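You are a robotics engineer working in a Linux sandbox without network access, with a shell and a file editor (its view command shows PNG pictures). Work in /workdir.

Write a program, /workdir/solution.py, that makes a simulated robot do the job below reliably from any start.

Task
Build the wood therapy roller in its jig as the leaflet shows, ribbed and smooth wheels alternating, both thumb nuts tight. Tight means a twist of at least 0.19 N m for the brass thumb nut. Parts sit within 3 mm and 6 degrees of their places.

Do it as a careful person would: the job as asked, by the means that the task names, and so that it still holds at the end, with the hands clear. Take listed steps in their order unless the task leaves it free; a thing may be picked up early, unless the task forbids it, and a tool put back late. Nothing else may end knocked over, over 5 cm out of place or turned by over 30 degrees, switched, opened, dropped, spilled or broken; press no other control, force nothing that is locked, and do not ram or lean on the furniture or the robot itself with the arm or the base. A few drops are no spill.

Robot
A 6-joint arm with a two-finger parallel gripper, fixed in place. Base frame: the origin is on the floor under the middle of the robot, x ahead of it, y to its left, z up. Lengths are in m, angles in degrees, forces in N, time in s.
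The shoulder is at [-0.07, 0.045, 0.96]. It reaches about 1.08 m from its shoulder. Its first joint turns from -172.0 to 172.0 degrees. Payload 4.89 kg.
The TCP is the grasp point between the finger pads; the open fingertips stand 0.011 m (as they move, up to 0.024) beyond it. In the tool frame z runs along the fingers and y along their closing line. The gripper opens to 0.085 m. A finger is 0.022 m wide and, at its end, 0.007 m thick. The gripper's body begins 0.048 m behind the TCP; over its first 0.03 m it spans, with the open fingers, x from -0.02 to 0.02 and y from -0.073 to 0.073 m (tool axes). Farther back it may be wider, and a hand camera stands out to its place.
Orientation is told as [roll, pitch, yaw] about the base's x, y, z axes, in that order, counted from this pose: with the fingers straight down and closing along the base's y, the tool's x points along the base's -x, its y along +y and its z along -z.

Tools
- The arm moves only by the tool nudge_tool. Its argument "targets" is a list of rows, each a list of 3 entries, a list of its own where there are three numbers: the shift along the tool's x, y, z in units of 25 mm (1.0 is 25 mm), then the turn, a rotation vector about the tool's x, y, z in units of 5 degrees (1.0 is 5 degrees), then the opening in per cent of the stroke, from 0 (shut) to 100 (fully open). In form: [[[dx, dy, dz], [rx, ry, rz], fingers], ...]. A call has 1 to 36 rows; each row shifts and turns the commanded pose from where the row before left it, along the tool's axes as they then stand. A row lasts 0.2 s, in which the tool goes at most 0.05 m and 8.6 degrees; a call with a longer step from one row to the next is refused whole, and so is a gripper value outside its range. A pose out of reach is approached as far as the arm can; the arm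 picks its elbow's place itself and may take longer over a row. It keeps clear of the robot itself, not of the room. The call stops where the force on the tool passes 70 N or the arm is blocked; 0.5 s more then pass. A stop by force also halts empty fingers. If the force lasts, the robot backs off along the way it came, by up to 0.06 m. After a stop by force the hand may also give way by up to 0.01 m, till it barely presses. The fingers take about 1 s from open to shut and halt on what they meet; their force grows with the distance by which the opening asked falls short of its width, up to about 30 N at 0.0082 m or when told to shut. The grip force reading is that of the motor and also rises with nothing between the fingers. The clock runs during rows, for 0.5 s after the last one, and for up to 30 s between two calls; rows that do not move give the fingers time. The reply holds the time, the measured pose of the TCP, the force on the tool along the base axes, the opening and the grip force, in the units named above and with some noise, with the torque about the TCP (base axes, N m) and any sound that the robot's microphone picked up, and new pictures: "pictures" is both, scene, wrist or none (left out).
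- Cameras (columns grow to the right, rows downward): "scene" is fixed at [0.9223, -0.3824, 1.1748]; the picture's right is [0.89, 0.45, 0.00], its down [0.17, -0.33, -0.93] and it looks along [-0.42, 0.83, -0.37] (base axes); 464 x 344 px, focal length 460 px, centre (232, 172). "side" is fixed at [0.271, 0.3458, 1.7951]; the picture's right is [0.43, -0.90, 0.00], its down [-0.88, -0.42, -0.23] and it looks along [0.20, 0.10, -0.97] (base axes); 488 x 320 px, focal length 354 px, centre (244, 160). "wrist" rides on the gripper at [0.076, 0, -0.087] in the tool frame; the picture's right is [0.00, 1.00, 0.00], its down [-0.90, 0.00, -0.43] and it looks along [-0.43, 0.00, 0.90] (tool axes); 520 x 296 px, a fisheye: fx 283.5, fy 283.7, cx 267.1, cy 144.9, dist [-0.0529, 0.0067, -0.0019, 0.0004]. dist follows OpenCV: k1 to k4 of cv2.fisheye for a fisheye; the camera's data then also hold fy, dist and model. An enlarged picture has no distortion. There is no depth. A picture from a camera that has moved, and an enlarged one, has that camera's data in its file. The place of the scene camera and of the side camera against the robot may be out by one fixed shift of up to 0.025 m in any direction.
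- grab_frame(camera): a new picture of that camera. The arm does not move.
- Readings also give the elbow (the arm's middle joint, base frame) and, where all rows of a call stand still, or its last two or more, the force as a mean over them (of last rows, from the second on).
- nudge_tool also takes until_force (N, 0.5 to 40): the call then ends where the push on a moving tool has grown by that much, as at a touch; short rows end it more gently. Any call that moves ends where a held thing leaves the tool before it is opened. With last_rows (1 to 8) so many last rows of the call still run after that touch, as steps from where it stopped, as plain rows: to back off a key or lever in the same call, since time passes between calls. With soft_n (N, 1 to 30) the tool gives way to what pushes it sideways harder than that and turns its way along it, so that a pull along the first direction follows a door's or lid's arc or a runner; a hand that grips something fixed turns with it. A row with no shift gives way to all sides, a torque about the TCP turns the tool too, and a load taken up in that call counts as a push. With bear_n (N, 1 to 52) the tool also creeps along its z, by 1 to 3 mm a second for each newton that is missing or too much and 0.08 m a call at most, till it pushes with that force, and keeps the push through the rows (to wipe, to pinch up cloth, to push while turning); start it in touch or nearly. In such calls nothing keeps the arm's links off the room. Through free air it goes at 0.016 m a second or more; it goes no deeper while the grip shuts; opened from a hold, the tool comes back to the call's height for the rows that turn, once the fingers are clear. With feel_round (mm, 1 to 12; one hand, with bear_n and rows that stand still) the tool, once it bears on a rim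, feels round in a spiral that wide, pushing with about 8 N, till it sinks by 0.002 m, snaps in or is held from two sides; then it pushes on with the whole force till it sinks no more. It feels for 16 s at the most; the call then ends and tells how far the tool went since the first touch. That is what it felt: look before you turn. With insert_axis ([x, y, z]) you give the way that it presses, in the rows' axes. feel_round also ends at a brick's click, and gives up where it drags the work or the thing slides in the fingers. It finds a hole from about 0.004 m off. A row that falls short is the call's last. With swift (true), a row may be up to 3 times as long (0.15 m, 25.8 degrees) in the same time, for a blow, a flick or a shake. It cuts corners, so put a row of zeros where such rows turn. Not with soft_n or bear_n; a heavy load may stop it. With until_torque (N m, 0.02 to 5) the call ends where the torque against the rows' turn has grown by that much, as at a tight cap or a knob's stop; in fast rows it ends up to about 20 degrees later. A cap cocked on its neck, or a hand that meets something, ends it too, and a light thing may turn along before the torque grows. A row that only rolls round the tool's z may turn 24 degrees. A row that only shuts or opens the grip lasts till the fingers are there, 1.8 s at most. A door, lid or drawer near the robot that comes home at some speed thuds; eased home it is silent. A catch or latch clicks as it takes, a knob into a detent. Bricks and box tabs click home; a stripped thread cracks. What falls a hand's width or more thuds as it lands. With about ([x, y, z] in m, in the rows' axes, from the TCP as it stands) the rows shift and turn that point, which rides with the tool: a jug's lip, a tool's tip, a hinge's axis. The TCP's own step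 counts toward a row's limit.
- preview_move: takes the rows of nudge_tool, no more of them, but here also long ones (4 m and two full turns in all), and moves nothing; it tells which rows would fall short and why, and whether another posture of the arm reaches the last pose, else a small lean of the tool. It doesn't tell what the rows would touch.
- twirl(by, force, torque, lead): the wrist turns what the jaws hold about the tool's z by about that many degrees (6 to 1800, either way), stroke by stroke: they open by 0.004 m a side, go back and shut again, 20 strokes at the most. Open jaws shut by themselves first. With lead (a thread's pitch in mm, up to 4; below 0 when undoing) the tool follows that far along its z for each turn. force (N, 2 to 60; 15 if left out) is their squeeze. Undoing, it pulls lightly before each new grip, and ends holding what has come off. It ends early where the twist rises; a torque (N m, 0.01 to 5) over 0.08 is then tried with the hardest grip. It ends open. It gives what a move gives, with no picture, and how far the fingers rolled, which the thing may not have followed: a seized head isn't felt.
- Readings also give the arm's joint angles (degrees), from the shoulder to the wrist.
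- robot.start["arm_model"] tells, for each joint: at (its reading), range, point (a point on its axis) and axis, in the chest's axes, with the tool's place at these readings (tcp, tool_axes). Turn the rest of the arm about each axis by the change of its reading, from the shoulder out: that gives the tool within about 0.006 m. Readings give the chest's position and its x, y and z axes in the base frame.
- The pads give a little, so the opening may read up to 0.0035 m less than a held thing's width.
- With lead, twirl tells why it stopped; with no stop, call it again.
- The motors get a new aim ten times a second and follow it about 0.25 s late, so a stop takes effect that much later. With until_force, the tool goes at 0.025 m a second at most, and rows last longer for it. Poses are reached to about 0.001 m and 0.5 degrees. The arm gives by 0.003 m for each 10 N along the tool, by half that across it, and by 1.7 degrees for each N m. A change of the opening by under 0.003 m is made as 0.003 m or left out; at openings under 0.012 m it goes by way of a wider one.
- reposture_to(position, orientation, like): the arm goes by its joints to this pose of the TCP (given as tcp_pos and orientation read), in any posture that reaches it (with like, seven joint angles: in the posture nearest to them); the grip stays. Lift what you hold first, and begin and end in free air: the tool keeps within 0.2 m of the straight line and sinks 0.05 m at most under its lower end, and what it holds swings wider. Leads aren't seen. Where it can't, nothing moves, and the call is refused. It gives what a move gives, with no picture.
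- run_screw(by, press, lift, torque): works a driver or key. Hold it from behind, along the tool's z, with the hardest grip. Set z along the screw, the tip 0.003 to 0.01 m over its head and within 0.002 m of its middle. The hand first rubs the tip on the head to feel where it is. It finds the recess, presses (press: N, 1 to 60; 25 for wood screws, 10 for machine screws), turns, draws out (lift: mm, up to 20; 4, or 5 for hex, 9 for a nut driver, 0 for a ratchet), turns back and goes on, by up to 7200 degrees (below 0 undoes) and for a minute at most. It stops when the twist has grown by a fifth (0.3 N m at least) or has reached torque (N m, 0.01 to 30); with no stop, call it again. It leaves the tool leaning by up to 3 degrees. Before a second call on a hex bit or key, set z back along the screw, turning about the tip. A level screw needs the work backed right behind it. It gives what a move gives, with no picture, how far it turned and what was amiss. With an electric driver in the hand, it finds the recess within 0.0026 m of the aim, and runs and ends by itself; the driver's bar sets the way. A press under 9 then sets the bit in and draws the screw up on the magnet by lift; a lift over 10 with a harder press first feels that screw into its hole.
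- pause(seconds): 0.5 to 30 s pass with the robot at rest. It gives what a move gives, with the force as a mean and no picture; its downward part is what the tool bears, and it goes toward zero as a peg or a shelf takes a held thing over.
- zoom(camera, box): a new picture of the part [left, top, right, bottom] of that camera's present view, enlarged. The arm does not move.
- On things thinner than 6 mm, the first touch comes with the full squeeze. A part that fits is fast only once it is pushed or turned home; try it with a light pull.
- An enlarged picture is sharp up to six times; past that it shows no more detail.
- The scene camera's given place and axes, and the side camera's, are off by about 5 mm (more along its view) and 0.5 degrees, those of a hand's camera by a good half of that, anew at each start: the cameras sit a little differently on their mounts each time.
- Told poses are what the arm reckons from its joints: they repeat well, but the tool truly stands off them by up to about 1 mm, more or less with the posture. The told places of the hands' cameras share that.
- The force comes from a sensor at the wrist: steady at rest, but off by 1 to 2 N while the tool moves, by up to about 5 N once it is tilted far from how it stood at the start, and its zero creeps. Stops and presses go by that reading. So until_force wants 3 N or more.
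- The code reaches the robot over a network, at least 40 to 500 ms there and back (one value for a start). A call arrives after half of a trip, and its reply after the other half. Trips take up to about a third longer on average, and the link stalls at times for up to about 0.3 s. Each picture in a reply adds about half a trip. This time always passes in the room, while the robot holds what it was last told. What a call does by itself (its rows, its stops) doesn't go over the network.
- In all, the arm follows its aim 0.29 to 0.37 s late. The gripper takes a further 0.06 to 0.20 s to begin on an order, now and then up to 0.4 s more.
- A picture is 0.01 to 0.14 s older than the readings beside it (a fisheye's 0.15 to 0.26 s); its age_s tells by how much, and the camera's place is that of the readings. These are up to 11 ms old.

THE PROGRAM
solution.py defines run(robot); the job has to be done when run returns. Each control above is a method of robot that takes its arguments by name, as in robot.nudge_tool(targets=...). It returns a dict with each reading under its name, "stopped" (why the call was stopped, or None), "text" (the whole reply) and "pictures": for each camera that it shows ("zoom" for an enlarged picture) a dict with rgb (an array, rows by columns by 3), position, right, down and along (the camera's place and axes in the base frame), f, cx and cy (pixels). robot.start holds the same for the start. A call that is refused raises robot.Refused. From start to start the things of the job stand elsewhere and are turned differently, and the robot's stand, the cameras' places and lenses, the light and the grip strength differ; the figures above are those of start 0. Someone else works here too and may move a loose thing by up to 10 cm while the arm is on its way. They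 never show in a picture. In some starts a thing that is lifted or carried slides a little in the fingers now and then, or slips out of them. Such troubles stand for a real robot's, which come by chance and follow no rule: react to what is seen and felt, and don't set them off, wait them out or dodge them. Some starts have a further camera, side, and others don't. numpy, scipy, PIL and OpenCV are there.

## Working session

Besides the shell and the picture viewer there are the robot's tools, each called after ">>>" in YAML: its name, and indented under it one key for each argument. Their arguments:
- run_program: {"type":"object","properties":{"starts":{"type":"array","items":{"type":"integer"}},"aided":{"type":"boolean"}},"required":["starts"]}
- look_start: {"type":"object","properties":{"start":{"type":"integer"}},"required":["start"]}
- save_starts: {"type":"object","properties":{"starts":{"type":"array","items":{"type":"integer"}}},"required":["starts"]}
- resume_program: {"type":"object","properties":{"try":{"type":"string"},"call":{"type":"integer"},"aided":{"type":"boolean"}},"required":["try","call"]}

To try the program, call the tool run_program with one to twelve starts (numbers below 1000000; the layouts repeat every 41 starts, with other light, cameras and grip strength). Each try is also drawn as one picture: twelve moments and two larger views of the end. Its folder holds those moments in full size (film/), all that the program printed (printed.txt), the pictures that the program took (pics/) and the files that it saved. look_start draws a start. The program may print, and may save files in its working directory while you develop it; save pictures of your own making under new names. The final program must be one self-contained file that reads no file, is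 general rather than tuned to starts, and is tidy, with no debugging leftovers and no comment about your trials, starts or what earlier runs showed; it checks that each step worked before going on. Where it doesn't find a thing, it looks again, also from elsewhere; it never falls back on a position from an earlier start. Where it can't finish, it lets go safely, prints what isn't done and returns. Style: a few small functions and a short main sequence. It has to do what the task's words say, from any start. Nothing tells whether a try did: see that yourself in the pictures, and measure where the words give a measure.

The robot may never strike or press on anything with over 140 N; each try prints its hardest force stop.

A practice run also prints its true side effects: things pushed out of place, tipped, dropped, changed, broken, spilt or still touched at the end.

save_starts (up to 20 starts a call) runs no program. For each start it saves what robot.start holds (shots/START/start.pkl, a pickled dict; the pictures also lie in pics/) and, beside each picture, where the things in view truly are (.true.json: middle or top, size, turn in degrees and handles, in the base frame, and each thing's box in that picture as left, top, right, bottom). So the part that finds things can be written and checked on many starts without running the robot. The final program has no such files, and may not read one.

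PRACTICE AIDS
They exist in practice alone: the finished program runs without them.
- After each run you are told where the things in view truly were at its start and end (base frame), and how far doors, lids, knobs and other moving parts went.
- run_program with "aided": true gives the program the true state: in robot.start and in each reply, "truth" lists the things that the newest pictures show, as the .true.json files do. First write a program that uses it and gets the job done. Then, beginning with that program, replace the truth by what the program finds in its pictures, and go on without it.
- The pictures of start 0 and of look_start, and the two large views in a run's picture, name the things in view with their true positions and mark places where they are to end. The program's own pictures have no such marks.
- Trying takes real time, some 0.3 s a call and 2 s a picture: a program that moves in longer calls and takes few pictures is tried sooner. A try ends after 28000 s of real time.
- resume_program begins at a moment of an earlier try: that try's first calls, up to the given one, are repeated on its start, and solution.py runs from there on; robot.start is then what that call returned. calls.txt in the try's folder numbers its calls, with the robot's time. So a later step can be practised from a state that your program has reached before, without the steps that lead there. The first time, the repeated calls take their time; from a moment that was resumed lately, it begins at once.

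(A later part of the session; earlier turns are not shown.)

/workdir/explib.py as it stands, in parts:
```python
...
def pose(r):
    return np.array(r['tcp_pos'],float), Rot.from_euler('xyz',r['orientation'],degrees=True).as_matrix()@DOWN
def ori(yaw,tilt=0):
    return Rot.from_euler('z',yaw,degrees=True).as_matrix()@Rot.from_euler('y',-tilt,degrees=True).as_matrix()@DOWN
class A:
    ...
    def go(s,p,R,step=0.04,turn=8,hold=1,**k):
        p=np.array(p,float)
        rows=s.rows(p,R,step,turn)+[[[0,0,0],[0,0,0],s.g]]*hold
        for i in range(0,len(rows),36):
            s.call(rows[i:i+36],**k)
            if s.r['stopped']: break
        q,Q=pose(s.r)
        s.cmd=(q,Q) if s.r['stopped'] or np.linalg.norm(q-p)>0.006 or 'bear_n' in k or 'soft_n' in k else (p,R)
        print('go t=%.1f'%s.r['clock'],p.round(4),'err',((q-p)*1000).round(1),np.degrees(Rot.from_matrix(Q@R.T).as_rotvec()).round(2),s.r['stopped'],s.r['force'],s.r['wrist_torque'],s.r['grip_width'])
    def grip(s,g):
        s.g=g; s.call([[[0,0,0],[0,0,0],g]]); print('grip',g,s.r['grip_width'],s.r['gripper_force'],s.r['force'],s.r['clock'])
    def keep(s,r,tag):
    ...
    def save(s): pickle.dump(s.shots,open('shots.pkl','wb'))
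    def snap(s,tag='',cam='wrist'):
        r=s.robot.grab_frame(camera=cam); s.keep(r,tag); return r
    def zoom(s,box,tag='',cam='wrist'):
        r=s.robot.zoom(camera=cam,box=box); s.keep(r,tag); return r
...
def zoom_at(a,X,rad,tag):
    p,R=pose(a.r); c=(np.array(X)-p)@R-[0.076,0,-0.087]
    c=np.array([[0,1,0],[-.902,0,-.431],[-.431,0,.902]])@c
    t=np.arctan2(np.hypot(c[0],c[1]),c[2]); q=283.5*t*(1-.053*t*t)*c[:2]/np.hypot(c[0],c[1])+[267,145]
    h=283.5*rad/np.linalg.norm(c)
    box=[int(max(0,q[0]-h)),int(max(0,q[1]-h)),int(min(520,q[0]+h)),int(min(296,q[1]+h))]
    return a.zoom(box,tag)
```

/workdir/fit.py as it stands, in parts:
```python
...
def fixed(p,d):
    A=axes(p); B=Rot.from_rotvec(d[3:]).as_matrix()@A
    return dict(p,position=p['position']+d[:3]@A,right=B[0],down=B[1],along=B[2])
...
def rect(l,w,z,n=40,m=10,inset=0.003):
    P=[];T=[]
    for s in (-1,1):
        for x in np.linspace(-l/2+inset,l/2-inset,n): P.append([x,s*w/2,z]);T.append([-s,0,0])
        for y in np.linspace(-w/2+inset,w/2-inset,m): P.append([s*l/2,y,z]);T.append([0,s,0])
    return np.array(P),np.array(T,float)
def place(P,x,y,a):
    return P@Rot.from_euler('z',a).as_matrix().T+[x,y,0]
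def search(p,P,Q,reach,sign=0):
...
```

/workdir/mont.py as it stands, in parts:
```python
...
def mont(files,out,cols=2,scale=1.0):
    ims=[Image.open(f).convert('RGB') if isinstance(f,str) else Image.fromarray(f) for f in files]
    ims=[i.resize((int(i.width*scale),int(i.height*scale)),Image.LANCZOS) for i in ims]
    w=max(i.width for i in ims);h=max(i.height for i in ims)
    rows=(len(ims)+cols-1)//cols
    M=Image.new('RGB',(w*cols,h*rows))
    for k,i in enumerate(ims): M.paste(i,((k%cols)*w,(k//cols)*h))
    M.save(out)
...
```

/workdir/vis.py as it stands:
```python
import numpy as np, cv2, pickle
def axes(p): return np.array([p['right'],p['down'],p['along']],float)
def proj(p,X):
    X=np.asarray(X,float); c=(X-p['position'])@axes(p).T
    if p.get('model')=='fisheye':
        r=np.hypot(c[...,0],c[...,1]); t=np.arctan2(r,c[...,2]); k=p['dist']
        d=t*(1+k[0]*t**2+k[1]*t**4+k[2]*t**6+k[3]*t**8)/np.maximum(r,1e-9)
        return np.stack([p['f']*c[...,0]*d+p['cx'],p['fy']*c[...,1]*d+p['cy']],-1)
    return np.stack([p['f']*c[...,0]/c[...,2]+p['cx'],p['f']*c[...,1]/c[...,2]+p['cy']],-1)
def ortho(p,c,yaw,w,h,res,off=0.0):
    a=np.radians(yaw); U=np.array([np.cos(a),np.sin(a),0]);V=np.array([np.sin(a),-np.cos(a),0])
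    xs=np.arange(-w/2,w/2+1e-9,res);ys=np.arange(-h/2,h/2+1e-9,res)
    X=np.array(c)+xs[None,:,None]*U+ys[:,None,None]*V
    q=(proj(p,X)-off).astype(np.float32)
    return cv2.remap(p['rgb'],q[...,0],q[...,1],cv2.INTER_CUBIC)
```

View /workdir/tmp/a.png

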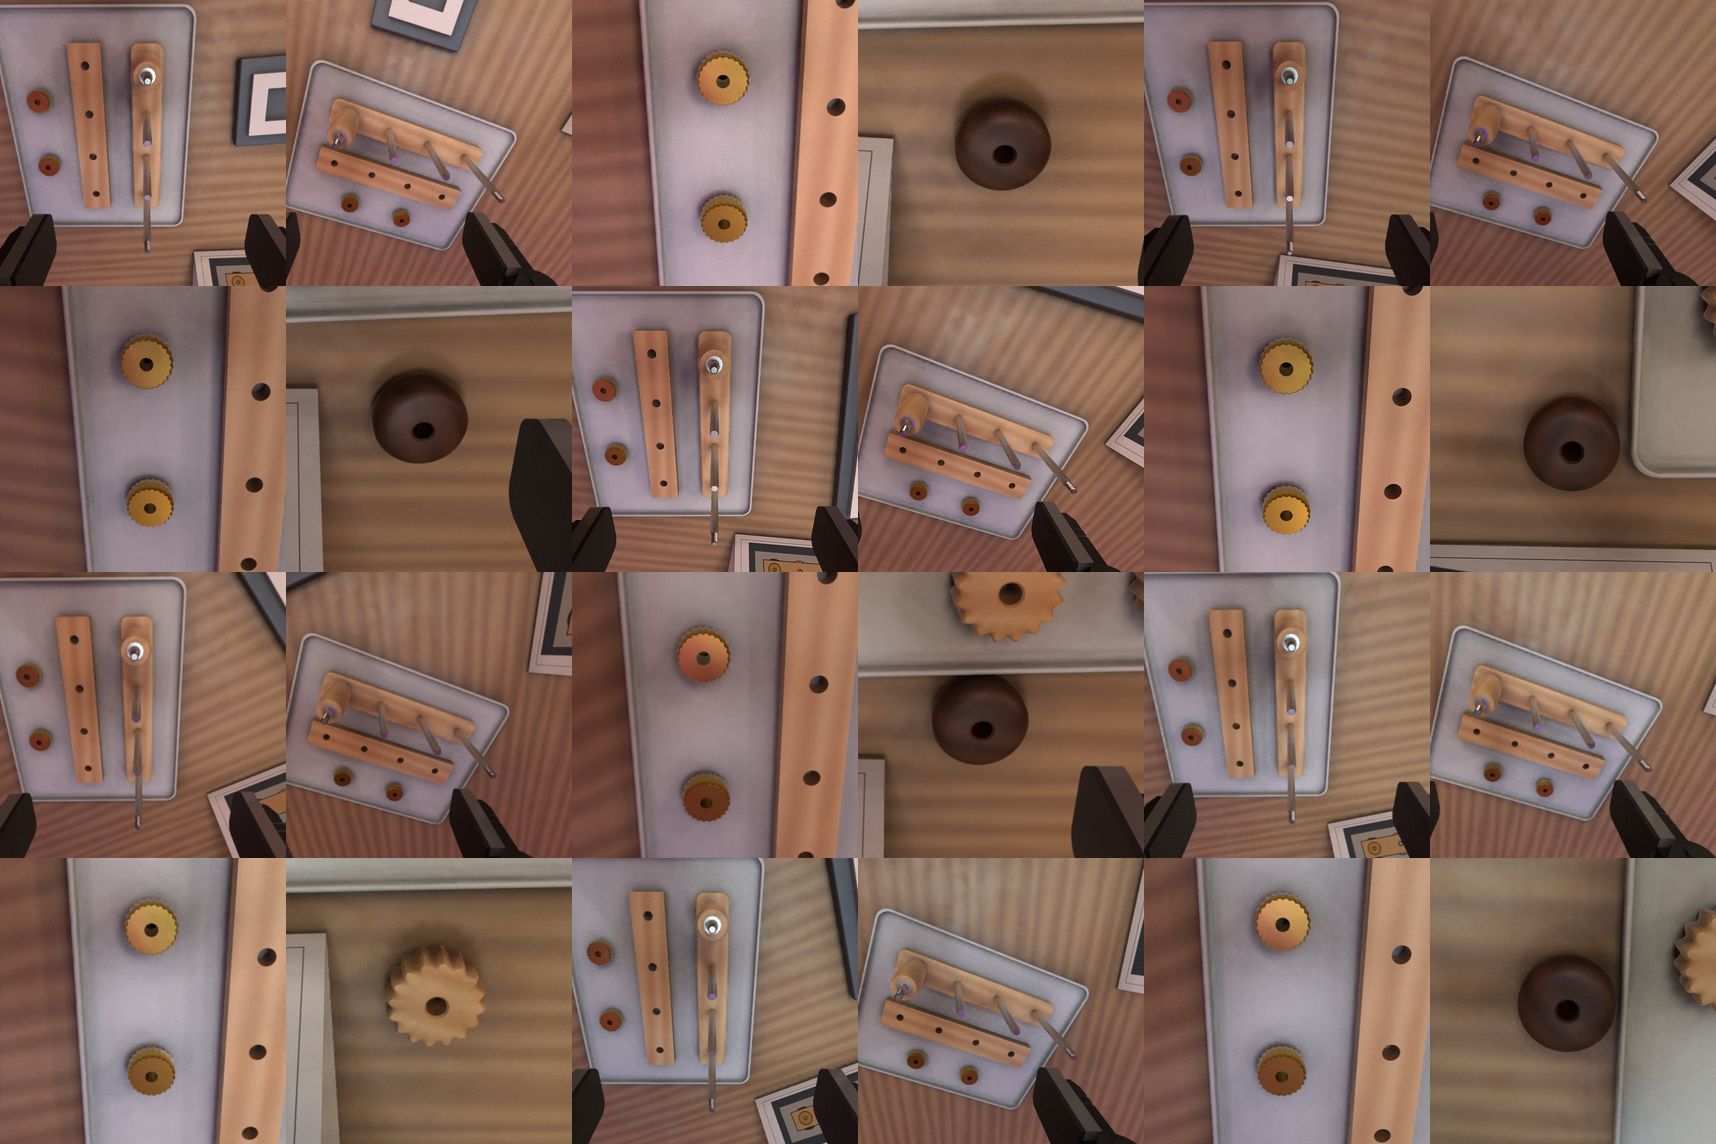

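View /workdir/tmp/b.png

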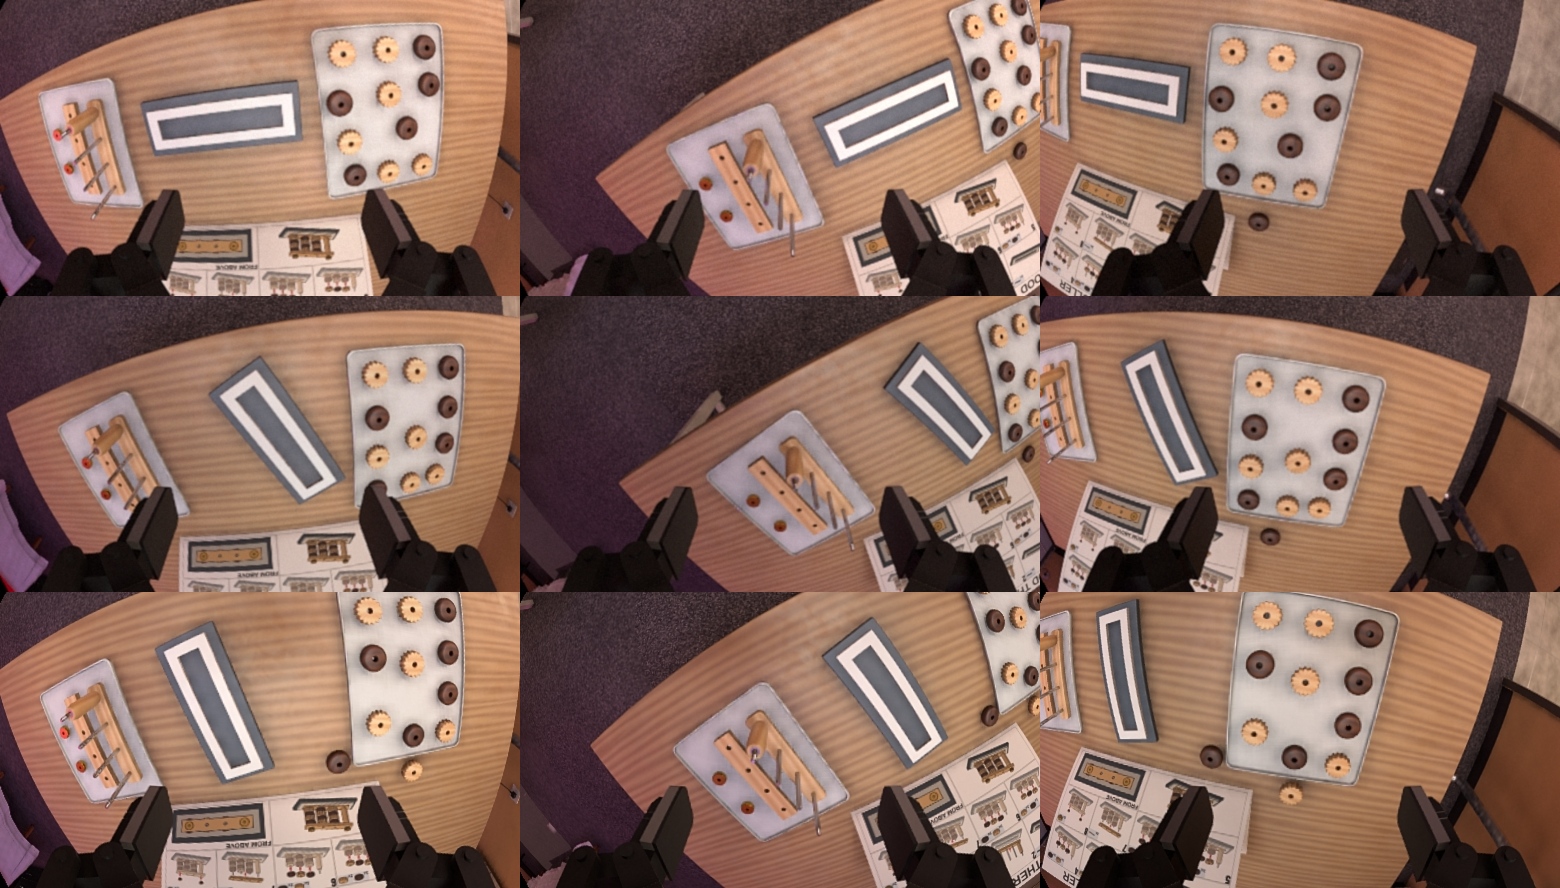

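```bash
cd /workdir; cat >> fit.py <<'E'
def calib(V,j,dims=(0.236,0.068,0.202,0.036),verbose=False):
    a,b=rect(dims[0],dims[1],0.763),rect(dims[2],dims[3],0.763)
    P0=np.vstack([a[0],b[0]]);T=np.vstack([a[1],b[1]])
    model=lambda x:(place(P0,*x[6:9]),place(P0+T*1e-3,*x[6:9]))
    x=np.r_[np.zeros(6),j['centre'][:2],np.radians(j['yaw'])]
    sign=np.r_[np.ones(100),-np.ones(100)]
    cam=lambda v,x: dict(fixed(v,x[:6]),cx=v['cx']-.5,cy=v['cy']-.5)
    for reach in (12,8,4,3):
        P,Q=model(x); obs=[search(cam(v,x),P,Q,reach if 'dist' not in v else reach/2+1,sign) for v in V]
        def parts(x):
            P,Q=model(x)
            return [((proj(cam(v,x),P)-q)*n).sum(1)[ok] for v,(q,n,ok,b) in zip(V,obs)]
        res=lambda x:np.concatenate(parts(x)+[x[:3]/0.003,x[3:6]/0.005])
        r=least_squares(res,x,loss='soft_l1',f_scale=reach/6,x_scale=1e-3); x=r.x
    if verbose: print(x[:3]*1e3,np.degrees(x[3:6]),(x[6:8]-j['centre'][:2])*1e3,np.degrees(x[8:9])-j['yaw'],[float(np.median(abs(p)).round(2)) for p in parts(x)])
    return x,(lambda v:cam(v,x))
def plane(p,c,U,V,w,h,res):
    xs=np.arange(-w/2,w/2+1e-9,res);ys=np.arange(-h/2,h/2+1e-9,res)
    X=np.array(c)+xs[None,:,None]*np.array(U)+ys[:,None,None]*np.array(V)
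    q=proj(p,X).astype(np.float32)
    return cv2.remap(p['rgb'],q[...,0],q[...,1],cv2.INTER_CUBIC)
def u(yaw): return np.array([np.cos(np.radians(yaw)),np.sin(np.radians(yaw)),0])
def thing(T,name): return [t for t in T if t['name']==name][0]
np.set_printoptions(precision=2,suppress=True,linewidth=160)
E
cat > t1.py <<'E'
from fit import *
for st in (0,1,2,3,7,10,12,16):
    S=pickle.load(open(f'runs/005_start{st}/shots.pkl','rb'))
    V=[s for s in S if s['tag'] in('jig','survey')]; j=thing(S[0]['truth'],'roller jig')
    x,cam=calib(V,j,verbose=True)
E
python3 t1.py
cat > m1.py <<'E'
def run(robot):
    a=A(robot); s=robot.start
    c=np.array([0.747,0.26,0.805]); y=42
    a.go([0.6,0.35,1.0],ori(0))
    for yaw,tilt,d,h in ((-48,35,0.10,0.90),(132,25,0.09,0.92)):
        a.go([*c[:2],1.0]-d*u(yaw),ori(yaw,0))
        a.go([*c[:2],h]-d*u(yaw),ori(yaw,tilt)); zoom_at(a,c,0.11,'frame')
        for k in (-0.078,0.026,0.078): zoom_at(a,c+k*u(y)+0.045*Z,0.025,'tip')
        a.go([*c[:2],1.0]-d*u(yaw),ori(42,0))
    a.go([0.40,0.55,0.95],ori(45,0))
    a.go([0.32,0.47,0.80],ori(45,40)); zoom_at(a,[0.422,0.572,0.754],0.035,'wheel'); zoom_at(a,[0.37,0.624,0.754],0.035,'wheel')
    for g in (70,50,30,0):
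        a.grip(g); a.zoom([130,130,400,296],'fing')
    a.save()
E
cat explib.py m1.py > solution.py; sed -i "s/^        print('go/        log('go/; s/s.call(\[\[\[0,0,0\],\[0,0,0\],g\]\]); print/s.call([[[0,0,0],[0,0,0],g]]); log/" explib.py; cat >> explib.py <<'E'
def log(*a):
    with open('log.txt','a') as f: print(*a,file=f)
E
cat explib.py m1.py > solution.py
```

```text
[ 0.64  1.2  -2.74] [-0.4  -0.38 -0.12] [0.84 0.15] [0.17] [0.25, 0.21, 0.06, 0.19, 0.26, 0.17]
[-2.54 -1.16 -4.62] [ 0.03  0.23 -0.02] [ 0.41 -0.44] [-0.54] [0.12, 0.15, 0.11, 0.15, 0.23, 0.13]
[ 0.87  1.93 -2.1 ] [-0.02 -0.15 -0.1 ] [0.32 0.5 ] [0.19] [0.46, 0.44, 0.25, 0.18, 0.16, 0.11]
[-1.11 -1.68 -0.58] [ 0.28  0.1  -0.2 ] [-0.24 -0.  ] [0.26] [0.19, 0.17, 0.16, 0.14, 0.18, 0.16]
[ 0.6  -2.15  3.23] [-0.16  0.08 -0.01] [ 0.37 -0.22] [0.06] [0.1, 0.13, 0.15, 0.16, 0.22, 0.14]
[ 3.62 -2.94 -0.31] [-0.04 -0.25 -0.17] [-0.24  0.99] [-0.49] [0.25, 0.23, 0.22, 0.09, 0.1, 0.13]
[-2.74  1.54  2.26] [ 0.14  0.26 -0.18] [0.01 0.13] [0.1] [0.25, 0.18, 0.27, 0.09, 0.08, 0.11]
[1.27 2.22 9.15] [ 0.11 -0.24  0.13] [0.35 0.24] [0.32] [0.13, 0.13, 0.19, 0.12, 0.12, 0.07]
```

>>> run_program:
  starts: [0]
  aided: true

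```text
start 0: the program ran to its end; ended at 41 s after 27 calls; force stops 0; side effects: none; picture: runs/006_start0/film.png
truly, at the start (base frame, m): roller jig middle [0.635, 0.461, 0.751], turned 172.0 degrees; roller frame middle [0.747, 0.26, 0.805], turned 42.0 degrees; side bar middle [0.791, 0.212, 0.751], turned 42.0 degrees; ribbed pale wheel middle [0.37, 0.624, 0.754], turned -45.0 degrees; smooth dark wheel middle [0.265, 0.624, 0.754], turned -45.0 degrees; ribbed pale wheel middle [0.422, 0.781, 0.754], turned -45.0 degrees; smooth dark wheel middle [0.422, 0.677, 0.754], turned -45.0 degrees; ribbed pale wheel middle [0.37, 0.52, 0.754], turned -45.0 degrees; smooth dark wheel middle [0.536, 0.81, 0.75], turned 72.0 degrees; ribbed pale wheel middle [0.317, 0.572, 0.754], turned -45.0 degrees; smooth dark wheel middle [0.37, 0.729, 0.754], turned -45.0 degrees; ribbed pale wheel middle [0.474, 0.624, 0.754], turned -45.0 degrees; smooth dark wheel middle [0.306, 0.685, 0.754], turned 31.0 degrees; ribbed pale wheel middle [0.474, 0.729, 0.754], turned -45.0 degrees; smooth dark wheel middle [0.422, 0.572, 0.754], turned -45.0 degrees; brass thumb nut middle [0.798, 0.143, 0.751], turned -48.0 degrees
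truly, at the end (base frame, m): roller jig middle [0.635, 0.461, 0.751], turned 172.0 degrees; roller frame middle [0.747, 0.26, 0.805], turned 42.0 degrees; side bar middle [0.791, 0.212, 0.751], turned 42.0 degrees; ribbed pale wheel middle [0.37, 0.624, 0.754], turned -45.0 degrees; smooth dark wheel middle [0.265, 0.624, 0.754], turned -45.0 degrees; ribbed pale wheel middle [0.422, 0.781, 0.754], turned -45.0 degrees; smooth dark wheel middle [0.422, 0.677, 0.754], turned -45.0 degrees; ribbed pale wheel middle [0.37, 0.52, 0.754], turned -45.0 degrees; smooth dark wheel middle [0.536, 0.81, 0.75], turned 72.0 degrees; ribbed pale wheel middle [0.317, 0.572, 0.754], turned -45.0 degrees; smooth dark wheel middle [0.37, 0.729, 0.754], turned -45.0 degrees; ribbed pale wheel middle [0.474, 0.624, 0.754], turned -45.0 degrees; smooth dark wheel middle [0.306, 0.685, 0.754], turned 31.0 degrees; ribbed pale wheel middle [0.474, 0.729, 0.754], turned -45.0 degrees; smooth dark wheel middle [0.422, 0.572, 0.754], turned -45.0 degrees; brass thumb nut middle [0.798, 0.143, 0.751], turned -48.0 degrees
```

```bash
cd /workdir; cat > t2.py <<'E'
from fit import *; from mont import mont
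S=pickle.load(open('runs/005_start0/shots.pkl','rb'))
x,cam=calib([s for s in S if s['tag'] in('jig','survey')],thing(S[0]['truth'],'roller jig'))
S=pickle.load(open('runs/006_start0/shots.pkl','rb'))
Z=np.array([0,0,1.])
ims=[]
for i in (0,4):
    im=plane(cam(S[i]),[0.7472,0.2600,0.80],u(42),-Z,0.22,0.15,0.00025)
    for z in np.arange(0.74,0.871,0.01):
        r=int(round((0.875-z)/0.00025)); cv2.line(im,(0,r),(20,r),(0,255,0),1); cv2.line(im,(420,r),(460,r),(0,255,0),1); cv2.putText(im,'%.2f'%z,(22,r+4),0,.4,(0,255,0))
    for k in (-0.078,-0.026,0.026,0.078):
        c=int(round((k+0.11)/0.00025)); cv2.line(im,(c,0),(c,30),(0,255,0),1)
    ims.append(im)
mont(ims,'tmp/a.png',2,1)
mont([S[i]['rgb'] for i in (1,2,3,5,8,9,10,12)],'tmp/b.png',4,0.8)
E
python3 t2.py; grep grip runs/006_start0/log.txt
```

```text
grip 70 0.0592 0.0 [-0.8, -0.3, 0.6] 34.1
grip 50 0.0424 0.1 [-0.7, -0.5, 0.4] 36.0
grip 30 0.0252 0.1 [-0.7, -0.6, 0.6] 38.1
grip 0 0.0 21.9 [-0.6, -0.2, 0.5] 40.1
```

View /workdir/tmp/a.png

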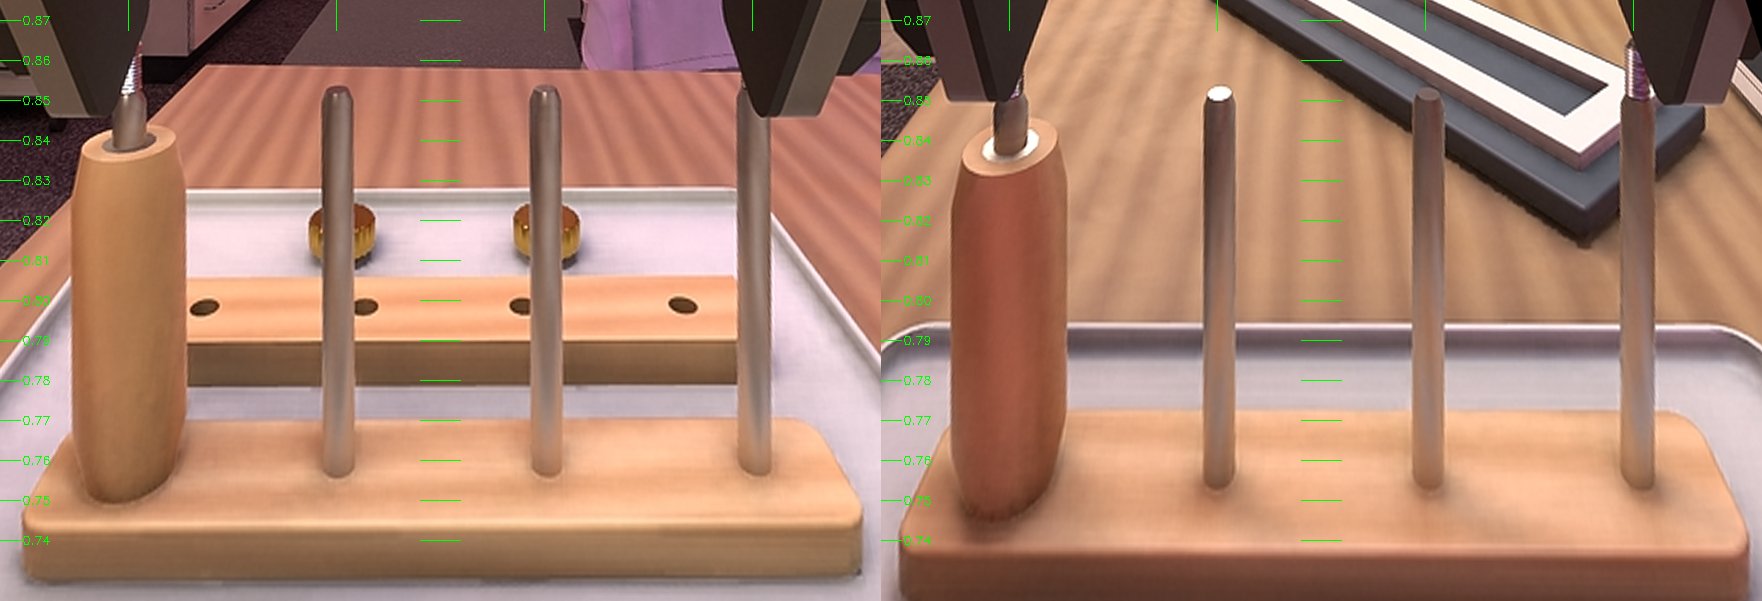

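View /workdir/tmp/b.png

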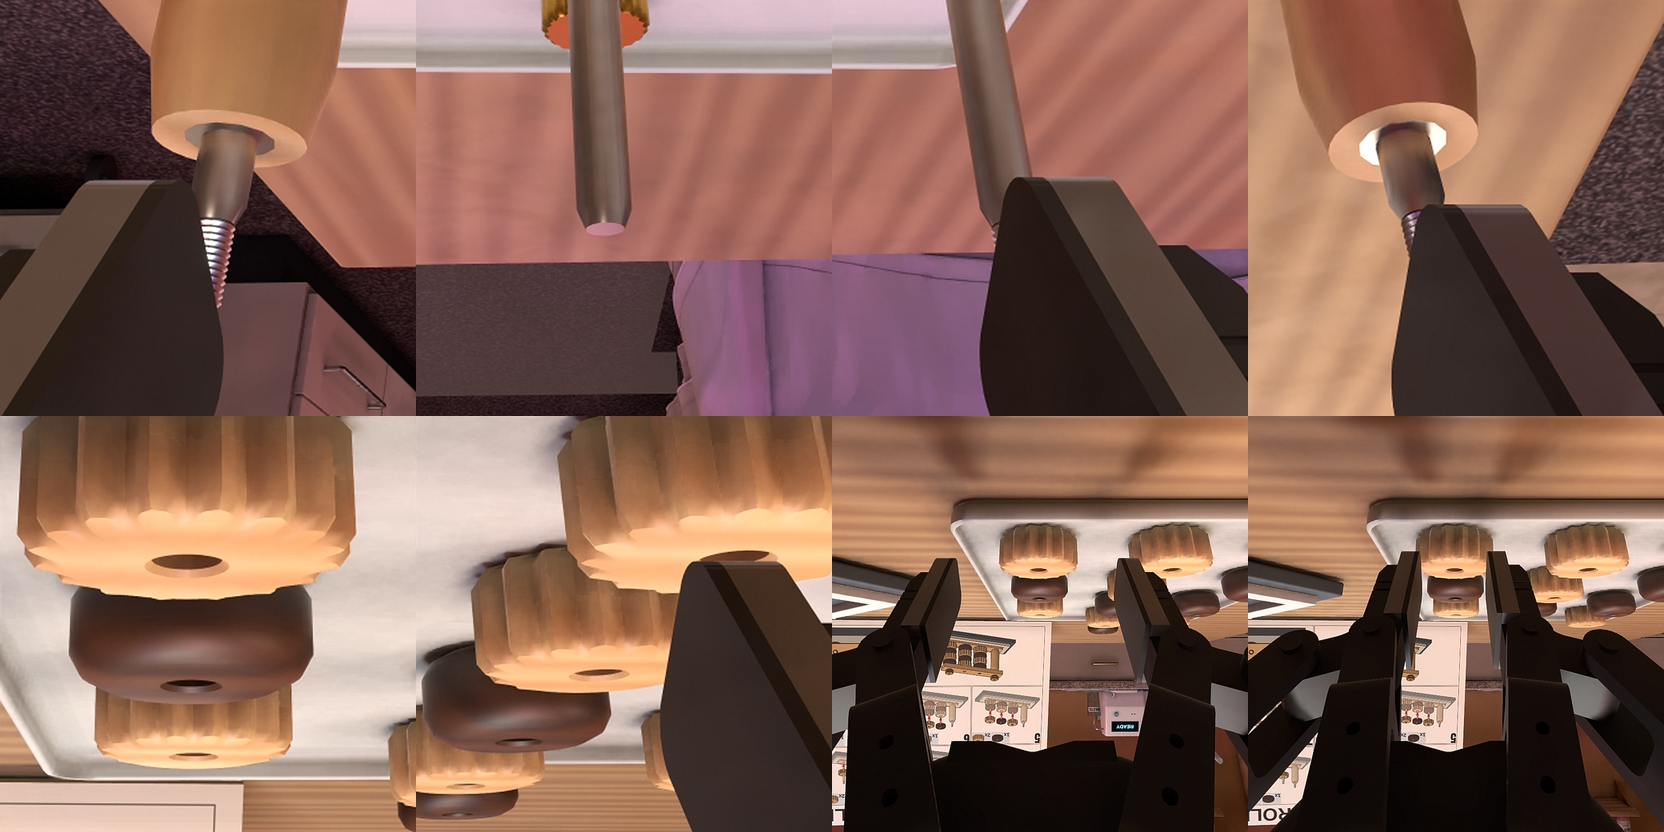

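```bash
cd /workdir; cat > m1.py <<'E'
def run(robot):
    a=A(robot); s=robot.start
    def go(p,R,**k):
        a.cmd=pose(a.r); a.go(p,R,**k)
        if a.r['stopped']: log('   STOP',a.r['stopped'])
    def fine(p,R):
        go(p,R)
        for i in range(2):
            if np.linalg.norm((pose(a.r)[0]-p)[:2])>0.0006: go(p,R)
    def T(n): return [(t['centre'],t['yaw'],t['tilt']) for t in a.snap('t','side')['truth'] if n in t['name']]
    c=np.array([0.7474,0.2600,0]); y=41.7; J=np.array([0.6358,0.4612,0]); jy=-7.83
    g=c-0.026*u(y); top=0.852
    a.g=45
    go(g+0.95*Z,ori(y)); fine(g+0.90*Z,ori(y)); fine(g+(top-0.012)*Z,ori(y))
    a.zoom([130,0,400,296],'pre'); a.grip(0); a.zoom([130,0,400,296],'hand')
    go(g+(top+0.03)*Z,ori(y),step=0.01); log(robot.pause(seconds=1)['text']); a.zoom([130,0,400,296],'hand'); log(T('frame'))
    d=J-0.026*u(jy)
    go(d+(top+0.03)*Z,ori(jy),step=0.02,turn=5); fine(d+(top+0.012)*Z,ori(jy)); a.zoom([130,0,400,296],'hand'); a.snap('hand'); log(T('frame'))
    go(d+(top-0.012)*Z,ori(jy),until_force=5); log(a.r['text']); a.zoom([130,0,400,296],'hand')
    a.grip(45); go(d+0.95*Z,ori(jy)); log(T('frame'),T('jig')); a.zoom([130,0,400,296],'placed')
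    for w,k in (([0.37,0.52,0.754],-0.026),([0.422,0.572,0.754],0.026),([0.317,0.572,0.754],0.078)):
        w=np.array(w); a.g=72
        go([*w[:2],0.95],ori(45)); go(w+0.07*Z,ori(45)); zoom_at(a,w,0.045,'wpre'); go(w+0.04*Z,ori(45)); go(w+0.016*Z,ori(45),until_force=5)
        a.zoom([190,110,344,264],'wopen'); a.grip(0); a.zoom([190,110,344,264],'whand')
        go([*w[:2],0.93],ori(45)); d=J+k*u(jy); go(d+0.93*Z,ori(jy)); fine(d+0.91*Z,ori(jy)); a.zoom([190,110,344,264],'whand')
        go(d+0.84*Z,ori(jy),until_force=5); log(a.r['text']); a.zoom([190,110,344,264],'won'); a.grip(70); log(a.r['text']); go(d+0.93*Z,ori(jy)); a.zoom([160,50,374,264],'wdone')
    a.save()
E
cat explib.py m1.py > solution.py
```

```text
(no output)
```

>>> run_program:
  starts: [0]
  aided: true

```text
start 0: the program ran to its end; ended at 112 s after 77 calls; force stops 0; side effects: none; picture: runs/007_start0/film.png
truly, at the start (base frame, m): roller jig middle [0.635, 0.461, 0.751], turned 172.0 degrees; roller frame middle [0.747, 0.26, 0.805], turned 42.0 degrees; side bar middle [0.791, 0.212, 0.751], turned 42.0 degrees; ribbed pale wheel middle [0.37, 0.624, 0.754], turned -45.0 degrees; smooth dark wheel middle [0.265, 0.624, 0.754], turned -45.0 degrees; ribbed pale wheel middle [0.422, 0.781, 0.754], turned -45.0 degrees; smooth dark wheel middle [0.422, 0.677, 0.754], turned -45.0 degrees; ribbed pale wheel middle [0.37, 0.52, 0.754], turned -45.0 degrees; smooth dark wheel middle [0.536, 0.81, 0.75], turned 72.0 degrees; ribbed pale wheel middle [0.317, 0.572, 0.754], turned -45.0 degrees; smooth dark wheel middle [0.37, 0.729, 0.754], turned -45.0 degrees; ribbed pale wheel middle [0.474, 0.624, 0.754], turned -45.0 degrees; smooth dark wheel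 middle [0.306, 0.685, 0.754], turned 31.0 degrees; ribbed pale wheel middle [0.474, 0.729, 0.754], turned -45.0 degrees; smooth dark wheel middle [0.422, 0.572, 0.754], turned -45.0 degrees; brass thumb nut middle [0.798, 0.143, 0.751], turned -48.0 degrees
truly, at the end (base frame, m): roller jig middle [0.635, 0.461, 0.751], turned 172.0 degrees; roller frame middle [0.635, 0.461, 0.824], turned -6.0 degrees; side bar middle [0.791, 0.212, 0.751], turned 42.0 degrees; ribbed pale wheel middle [0.37, 0.624, 0.754], turned -45.0 degrees; smooth dark wheel middle [0.265, 0.624, 0.754], turned -45.0 degrees; ribbed pale wheel middle [0.422, 0.781, 0.754], turned -45.0 degrees; smooth dark wheel middle [0.422, 0.677, 0.754], turned -45.0 degrees; ribbed pale wheel middle [0.61, 0.463, 0.787], turned -107.0 degrees; smooth dark wheel middle [0.536, 0.81, 0.75], turned 72.0 degrees; ribbed pale wheel middle [0.395, 0.541, 0.754], turned -55.0 degrees; smooth dark wheel middle [0.37, 0.729, 0.754], turned -45.0 degrees; ribbed pale wheel middle [0.474, 0.624, 0.754], turned -45.0 degrees; smooth dark wheel middle [0.306, 0.685, 0.754], turned 31.0 degrees; ribbed pale wheel middle [0.474, 0.729, 0.754], turned -45.0 degrees; smooth dark wheel middle [0.662, 0.458, 0.787], turned -102.0 degrees; brass thumb nut middle [0.798, 0.143, 0.751], turned -48.0 degrees
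```

```bash
cd /workdir; grep -v -E "^(joint|elbow|chest|clock|orientation|gripper_f|wrist_t|grip_w)" runs/007_start0/log.txt | cut -c1-170; cat > t2.py <<'E'
from fit import *; from mont import mont
S=pickle.load(open('runs/007_start0/shots.pkl','rb'))
mont([s['rgb'] for s in S if s['tag'] in('pre','hand','placed') and s['cam']=='zoom'][1:]+[s['rgb'] for s in S if s['tag'][0]=='w'][:13],'tmp/a.png',6,0.6)
E
python3 t2.py
```

```text
go t=4.6 [0.728  0.2427 0.95  ] err [ 0.3  0.6 -0.2] [0.08 0.21 0.3 ] None [-0.4, 0.0, 0.3] [-0.01, -0.06, 0.0] 0.0384
go t=6.1 [0.728  0.2427 0.9   ] err [ 0.1 -0.8 -0.7] [ 0.07  0.07 -0.2 ] None [-0.5, -0.1, 0.4] [0.0, -0.09, 0.01] 0.0384
go t=7.4 [0.728  0.2427 0.9   ] err [-0.4  0.3  0.8] [ 0.07  0.07 -0.2 ] None [-0.3, 0.0, 0.0] [0.0, -0.07, -0.01] 0.0384
go t=9.0 [0.728  0.2427 0.84  ] err [ 0.7  0.5 -0.9] [-0.36 -0.05  0.3 ] None [-0.2, -0.1, 0.2] [0.0, -0.04, -0.01] 0.0384
go t=10.3 [0.728  0.2427 0.84  ] err [0.  0.1 0.5] [ 0.15  0.13 -0.2 ] None [0.0, 0.0, -0.1] [0.01, -0.02, -0.04] 0.0384
grip 0 0.008 29.9 [0.3, 0.1, -0.3] 12.7
go t=15.4 [0.728  0.2427 0.882 ] err [ 0.2 -0.   0.4] [ 0.01  0.14 -0.2 ] None [0.0, 0.0, -2.7] [0.0, -0.02, -0.04] 0.008
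tcp_pos: [0.7282, 0.2427, 0.8823]
force: [-0.2, 0.0, -2.5]
mean force: [0.12, 0.01, -2.62]
[([0.747, 0.26, 0.846], 42.0, 1)]
go t=22.0 [0.61   0.4647 0.882 ] err [-1.2 -0.3 -1.2] [0.01 0.1  0.53] None [-0.2, 0.4, -1.9] [-0.05, -0.05, -0.02] 0.008
go t=23.3 [0.61   0.4647 0.864 ] err [ 0.1 -1.1  0.8] [0.01 0.1  0.13] None [0.2, 0.0, 0.4] [0.01, -0.03, 0.0] 0.008
go t=24.7 [0.61   0.4647 0.864 ] err [-0.1 -0.   0.4] [-0.42 -0.14 -0.37] None [0.6, 0.3, 2.9] [-0.04, 0.04, 0.02] 0.008
[([0.636, 0.461, 0.824], -6.0, 0)]
go t=27.6 [0.61   0.4647 0.84  ] err [-0.4 -0.  24.2] [-0.42 -0.14 -0.47] stopped in row 1: the force on the tool changed by as much as was asked; the commanded pose now 
   STOP stopped in row 1: the force on the tool changed by as much as was asked; the commanded pose now lies on the row's line, as far along as the tool got
tcp_pos: [0.6096, 0.4647, 0.8642]
force: [0.1, 0.4, 0.6]
stopped in row 1: the force on the tool changed by as much as was asked; the commanded pose now lies on the row's line, as far along as the tool got
grip 45 0.0384 0.1 [0.7, 0.2, 0.2] 29.7
go t=31.4 [0.61   0.4647 0.95  ] err [-0.2  0.3  0.4] [ 0.1  -0.01  0.13] None [0.0, 0.0, 0.2] [-0.02, 0.0, -0.02] 0.0384
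[([0.636, 0.461, 0.824], -6.0, 0)] [([0.635, 0.461, 0.751], 172.0, 0)]
go t=35.5 [0.37 0.52 0.95] err [-0.3 -0.4  0.2] [-0.    0.14  0.1 ] None [-0.3, -0.2, 0.4] [0.04, -0.06, -0.01] 0.0612
go t=37.4 [0.37  0.52  0.824] err [ 0.9  0.1 -0.2] [ 0.14 -0.14 -0.  ] None [-0.4, -0.1, -0.1] [0.0, -0.09, -0.01] 0.0612
go t=39.2 [0.37  0.52  0.794] err [0.  0.  0.1] [0. 0. 0.] None [-0.7, 0.0, 0.3] [0.0, -0.12, -0.02] 0.0612
go t=41.3 [0.37 0.52 0.77] err [0.  0.2 0.4] [0. 0. 0.] None [0.1, 0.4, 0.2] [-0.06, -0.01, 0.01] 0.0612
grip 0 0.044 29.7 [-0.3, -0.1, 0.1] 44.1
go t=46.6 [0.37 0.52 0.93] err [ 0.  -0.2  0. ] [0. 0. 0.] None [-0.5, 0.4, -0.3] [-0.07, -0.06, -0.02] 0.044
go t=49.1 [0.61   0.4647 0.93  ] err [ 0.4  0.4 -0.5] [ 0.14  0.28 -0.07] None [-0.3, 0.2, 0.2] [-0.04, -0.06, -0.02] 0.044
go t=50.5 [0.61   0.4647 0.91  ] err [-0.5 -0.3 -0.1] [-0.05 -0.4  -0.07] None [-0.2, 0.2, -0.3] [-0.04, -0.05, 0.01] 0.044
go t=51.8 [0.61   0.4647 0.91  ] err [ 0.5  0.4 -0.1] [-0.28  0.14 -0.07] None [-0.5, 0.0, -0.6] [0.01, -0.09, -0.01] 0.044
go t=56.2 [0.61   0.4647 0.84  ] err [-0.6  0.5  0.4] [ 0.4  -0.05 -0.07] None [-0.4, -0.1, 0.1] [-0.04, -0.11, 0.0] 0.044
tcp_pos: [0.6094, 0.4652, 0.8404]
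force: [-0.4, -0.1, 0.1]
grip 70 0.0601 0.0 [-0.9, 0.1, -0.3] 58.3
tcp_pos: [0.6094, 0.4652, 0.8404]
force: [-0.9, 0.1, -0.3]
mean force: [-0.72, 0.23, -0.04]
go t=60.0 [0.61   0.4647 0.93  ] err [ 0.4 -0.2 -0.1] [-0.21 -0.07 -0.07] None [0.0, 0.3, -0.6] [-0.05, -0.02, -0.02] 0.0601
go t=63.1 [0.422 0.572 0.95 ] err [-1.1 -0.5  0.2] [-0.    0.28  0.3 ] None [-0.4, -0.1, -0.2] [0.03, -0.09, -0.01] 0.0601
go t=65.0 [0.422 0.572 0.824] err [0.2 0.  0.5] [0.14 0.   0.2 ] None [-0.3, 0.2, -0.1] [-0.05, -0.04, 0.0] 0.0601
go t=66.9 [0.422 0.572 0.794] err [ 0.1  0.2 -0.2] [-0.28 -0.28 -0.3 ] None [-0.7, 0.4, 0.1] [-0.05, -0.1, -0.01] 0.0601
go t=69.0 [0.422 0.572 0.77 ] err [ 0.1 -0.1  0.1] [0.14 0.   0.2 ] None [-0.2, 0.4, -0.3] [-0.05, -0.03, -0.02] 0.0601
grip 0 0.0428 29.9 [-0.3, 0.3, -0.1] 71.7
go t=74.1 [0.422 0.572 0.93 ] err [ 0.7  0.2 -0.2] [ 0.14 -0.   -0.2 ] None [0.1, 0.1, -0.9] [0.02, 0.0, -0.01] 0.0428
go t=76.6 [0.6616 0.4577 0.93  ] err [ 0.3 -0.1 -0.6] [-0.01 -0.1   0.23] None [-0.2, -0.1, -0.3] [0.0, -0.03, -0.04] 0.0428
go t=77.9 [0.6616 0.4577 0.91  ] err [-0.3  0.   0. ] [-0.16  0.32 -0.17] None [-0.5, 0.1, -0.4] [-0.01, -0.08, 0.01] 0.0428
go t=82.4 [0.6616 0.4577 0.84  ] err [-0.6  0.  -0.1] [-0.01 -0.1  -0.17] None [0.2, -0.3, -0.2] [0.03, 0.04, 0.02] 0.0428
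tcp_pos: [0.661, 0.4577, 0.8399]
force: [0.2, -0.3, -0.2]
grip 70 0.0601 0.0 [0.1, -0.5, -0.2] 84.5
tcp_pos: [0.6609, 0.4577, 0.84]
force: [0.1, -0.5, -0.2]
mean force: [0.09, -0.33, -0.23]
go t=86.2 [0.6616 0.4577 0.93  ] err [ 0.7 -0.4 -0.3] [ 0.07 -0.21  0.33] None [0.1, 0.1, -0.3] [-0.02, 0.0, -0.03] 0.0601
go t=89.8 [0.317 0.572 0.95 ] err [-0.2  1.1  1.9] [-0.21 -0.07  0.1 ] None [0.1, -0.1, -0.3] [0.02, -0.02, 0.01] 0.0601
go t=91.8 [0.317 0.572 0.824] err [-0.3  0.1 -0.6] [0.28 0.28 0.  ] None [-0.4, 0.0, 0.0] [0.0, -0.07, 0.0] 0.0601
go t=93.6 [0.317 0.572 0.794] err [-0.1  0.6  0.6] [-0.14  0.   -0.5 ] None [0.1, 0.3, 0.4] [-0.04, 0.0, 0.01] 0.0601
go t=95.8 [0.317 0.572 0.77 ] err [ 0.1 -0.2 -0.9] [-0.14 -0.    0.  ] None [-0.6, 0.1, 0.1] [0.0, -0.1, 0.0] 0.0601
grip 0 0.0 21.9 [-0.5, 0.3, 0.3] 98.2
go t=100.9 [0.317 0.572 0.93 ] err [-0.1 -0.8  0.4] [-0.14 -0.    0.  ] None [-0.6, 0.4, -0.2] [-0.04, -0.11, -0.04] 0.0
go t=104.2 [0.7131 0.4506 0.93  ] err [ 1.1  2.1 -0.1] [0.21 0.07 0.33] None [-0.7, 0.1, 0.0] [-0.03, -0.11, -0.03] 0.0
go t=105.5 [0.7131 0.4506 0.91  ] err [ 0.2 -0.2 -0.1] [ 0.3  -0.04 -0.17] None [0.4, 0.1, 0.3] [-0.01, 0.01, -0.02] 0.0
go t=107.5 [0.7131 0.4506 0.84  ] err [ 0.2 -0.4 68.5] [ 0.2  -0.03 -0.17] stopped in row 1: the force on the tool changed by as much as was asked; the commanded pose now
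   STOP stopped in row 1: the force on the tool changed by as much as was asked; the commanded pose now lies on the row's line, as far along as the tool got
tcp_pos: [0.7133, 0.4502, 0.9085]
force: [-0.1, 0.2, 0.4]
stopped in row 1: the force on the tool changed by as much as was asked; the commanded pose now lies on the row's line, as far along as the tool got
grip 70 0.0596 0.2 [-0.4, 0.3, 0.0] 110.0
tcp_pos: [0.7133, 0.4502, 0.908]
force: [-0.4, 0.3, 0.0]
mean force: [-0.22, 0.13, 0.11]
go t=111.3 [0.7131 0.4506 0.93  ] err [-0.6  0.9 -0.3] [-0.22 -0.17  0.33] None [-0.4, 0.1, -0.1] [-0.01, -0.09, -0.02] 0.0596
```

View /workdir/tmp/a.png

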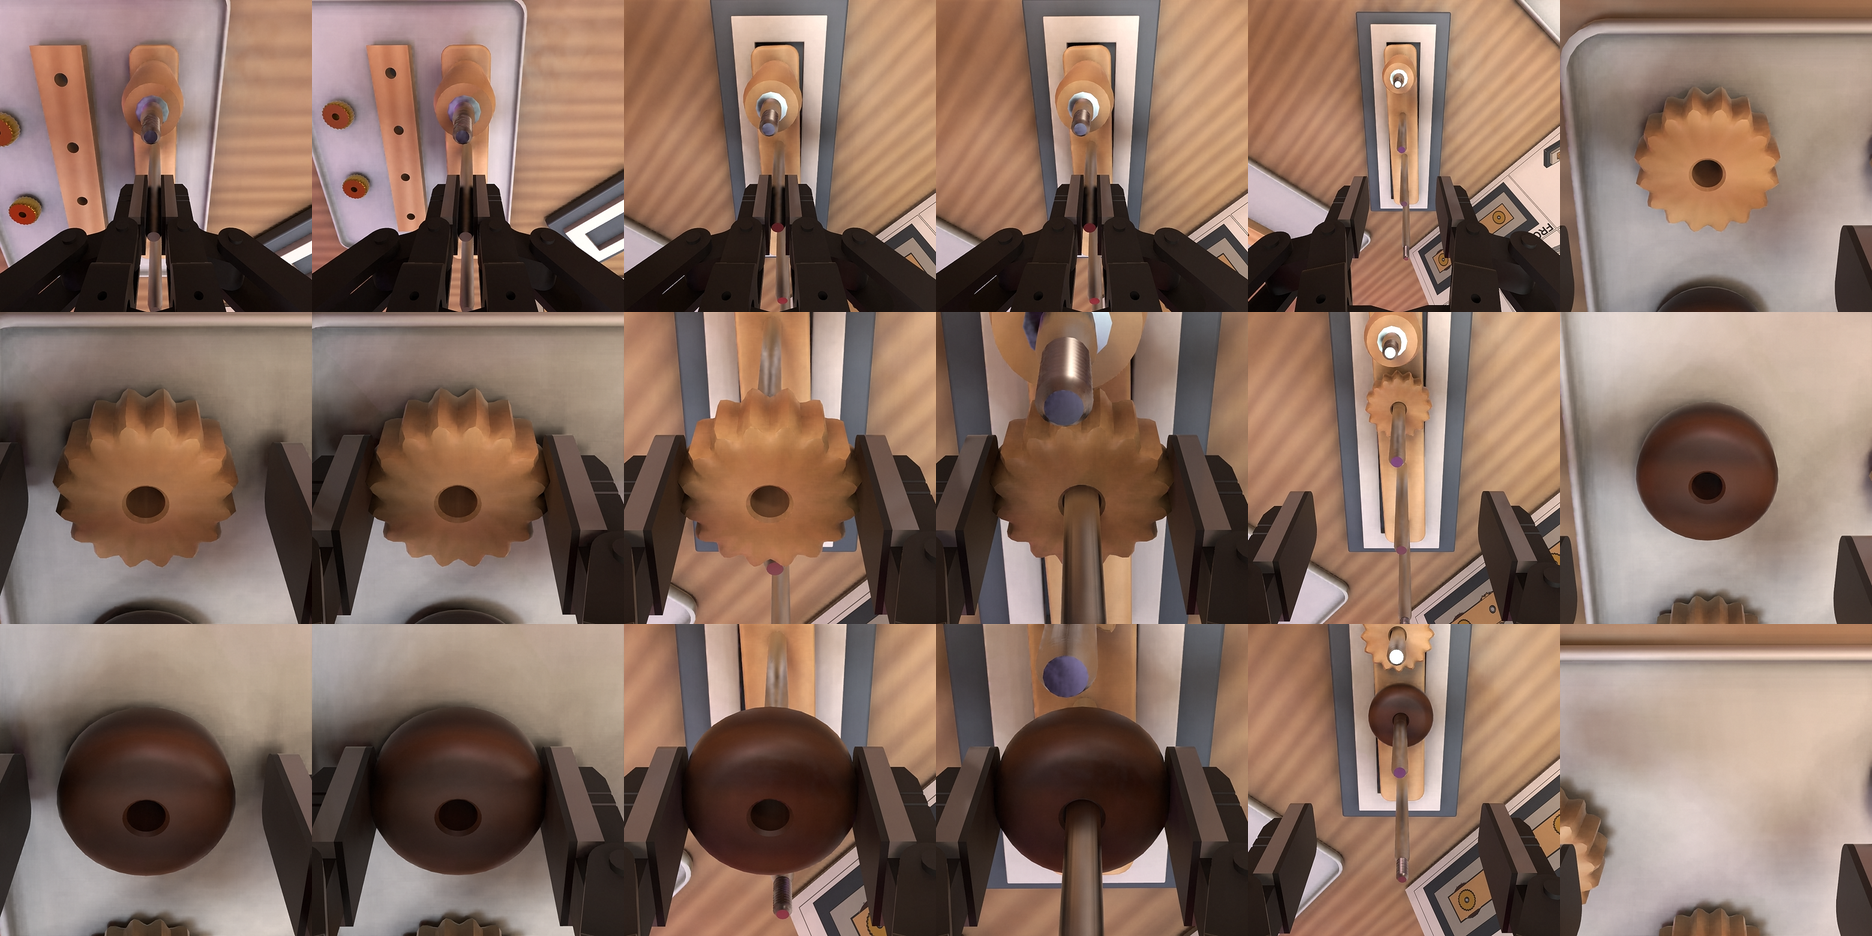

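```bash
cd /workdir; cat > t2.py <<'E'
from fit import *; from mont import mont
S=pickle.load(open('runs/005_start0/shots.pkl','rb'))
x,cam=calib([s for s in S if s['tag'] in('jig','survey')],thing(S[0]['truth'],'roller jig'))
S=pickle.load(open('runs/007_start0/shots.pkl','rb'))
W=[s for s in S if s['tag'] in ('wpre','wopen')]
ims=[]
for s,c in zip(W[:4],([0.37,0.52,0.764],)*2+([0.422,0.572,0.764],)*2):
    im=plane(cam(s),c,u(135),u(45),0.024,0.024,0.00006)
    im=np.clip(255*(im/im.max())**0.6,0,255).astype(np.uint8)
    for k in range(-10,11): cv2.line(im,(int(200+k/0.06),0),(int(200+k/0.06),8+8*(k%5==0)),(0,255,0))
    ims.append(im)
for s,c in zip(W[:4],([0.37,0.52,0.764],)*2+([0.422,0.572,0.764],)*2):
    im=plane(cam(s),c,u(135),u(45),0.064,0.064,0.00016)
    cv2.circle(im,(200,200),int(19/0.16),(0,255,0))
    ims.append(im)
mont(ims,'tmp/a.png',4,1)
E
python3 t2.py
```

```text
(no output)
```

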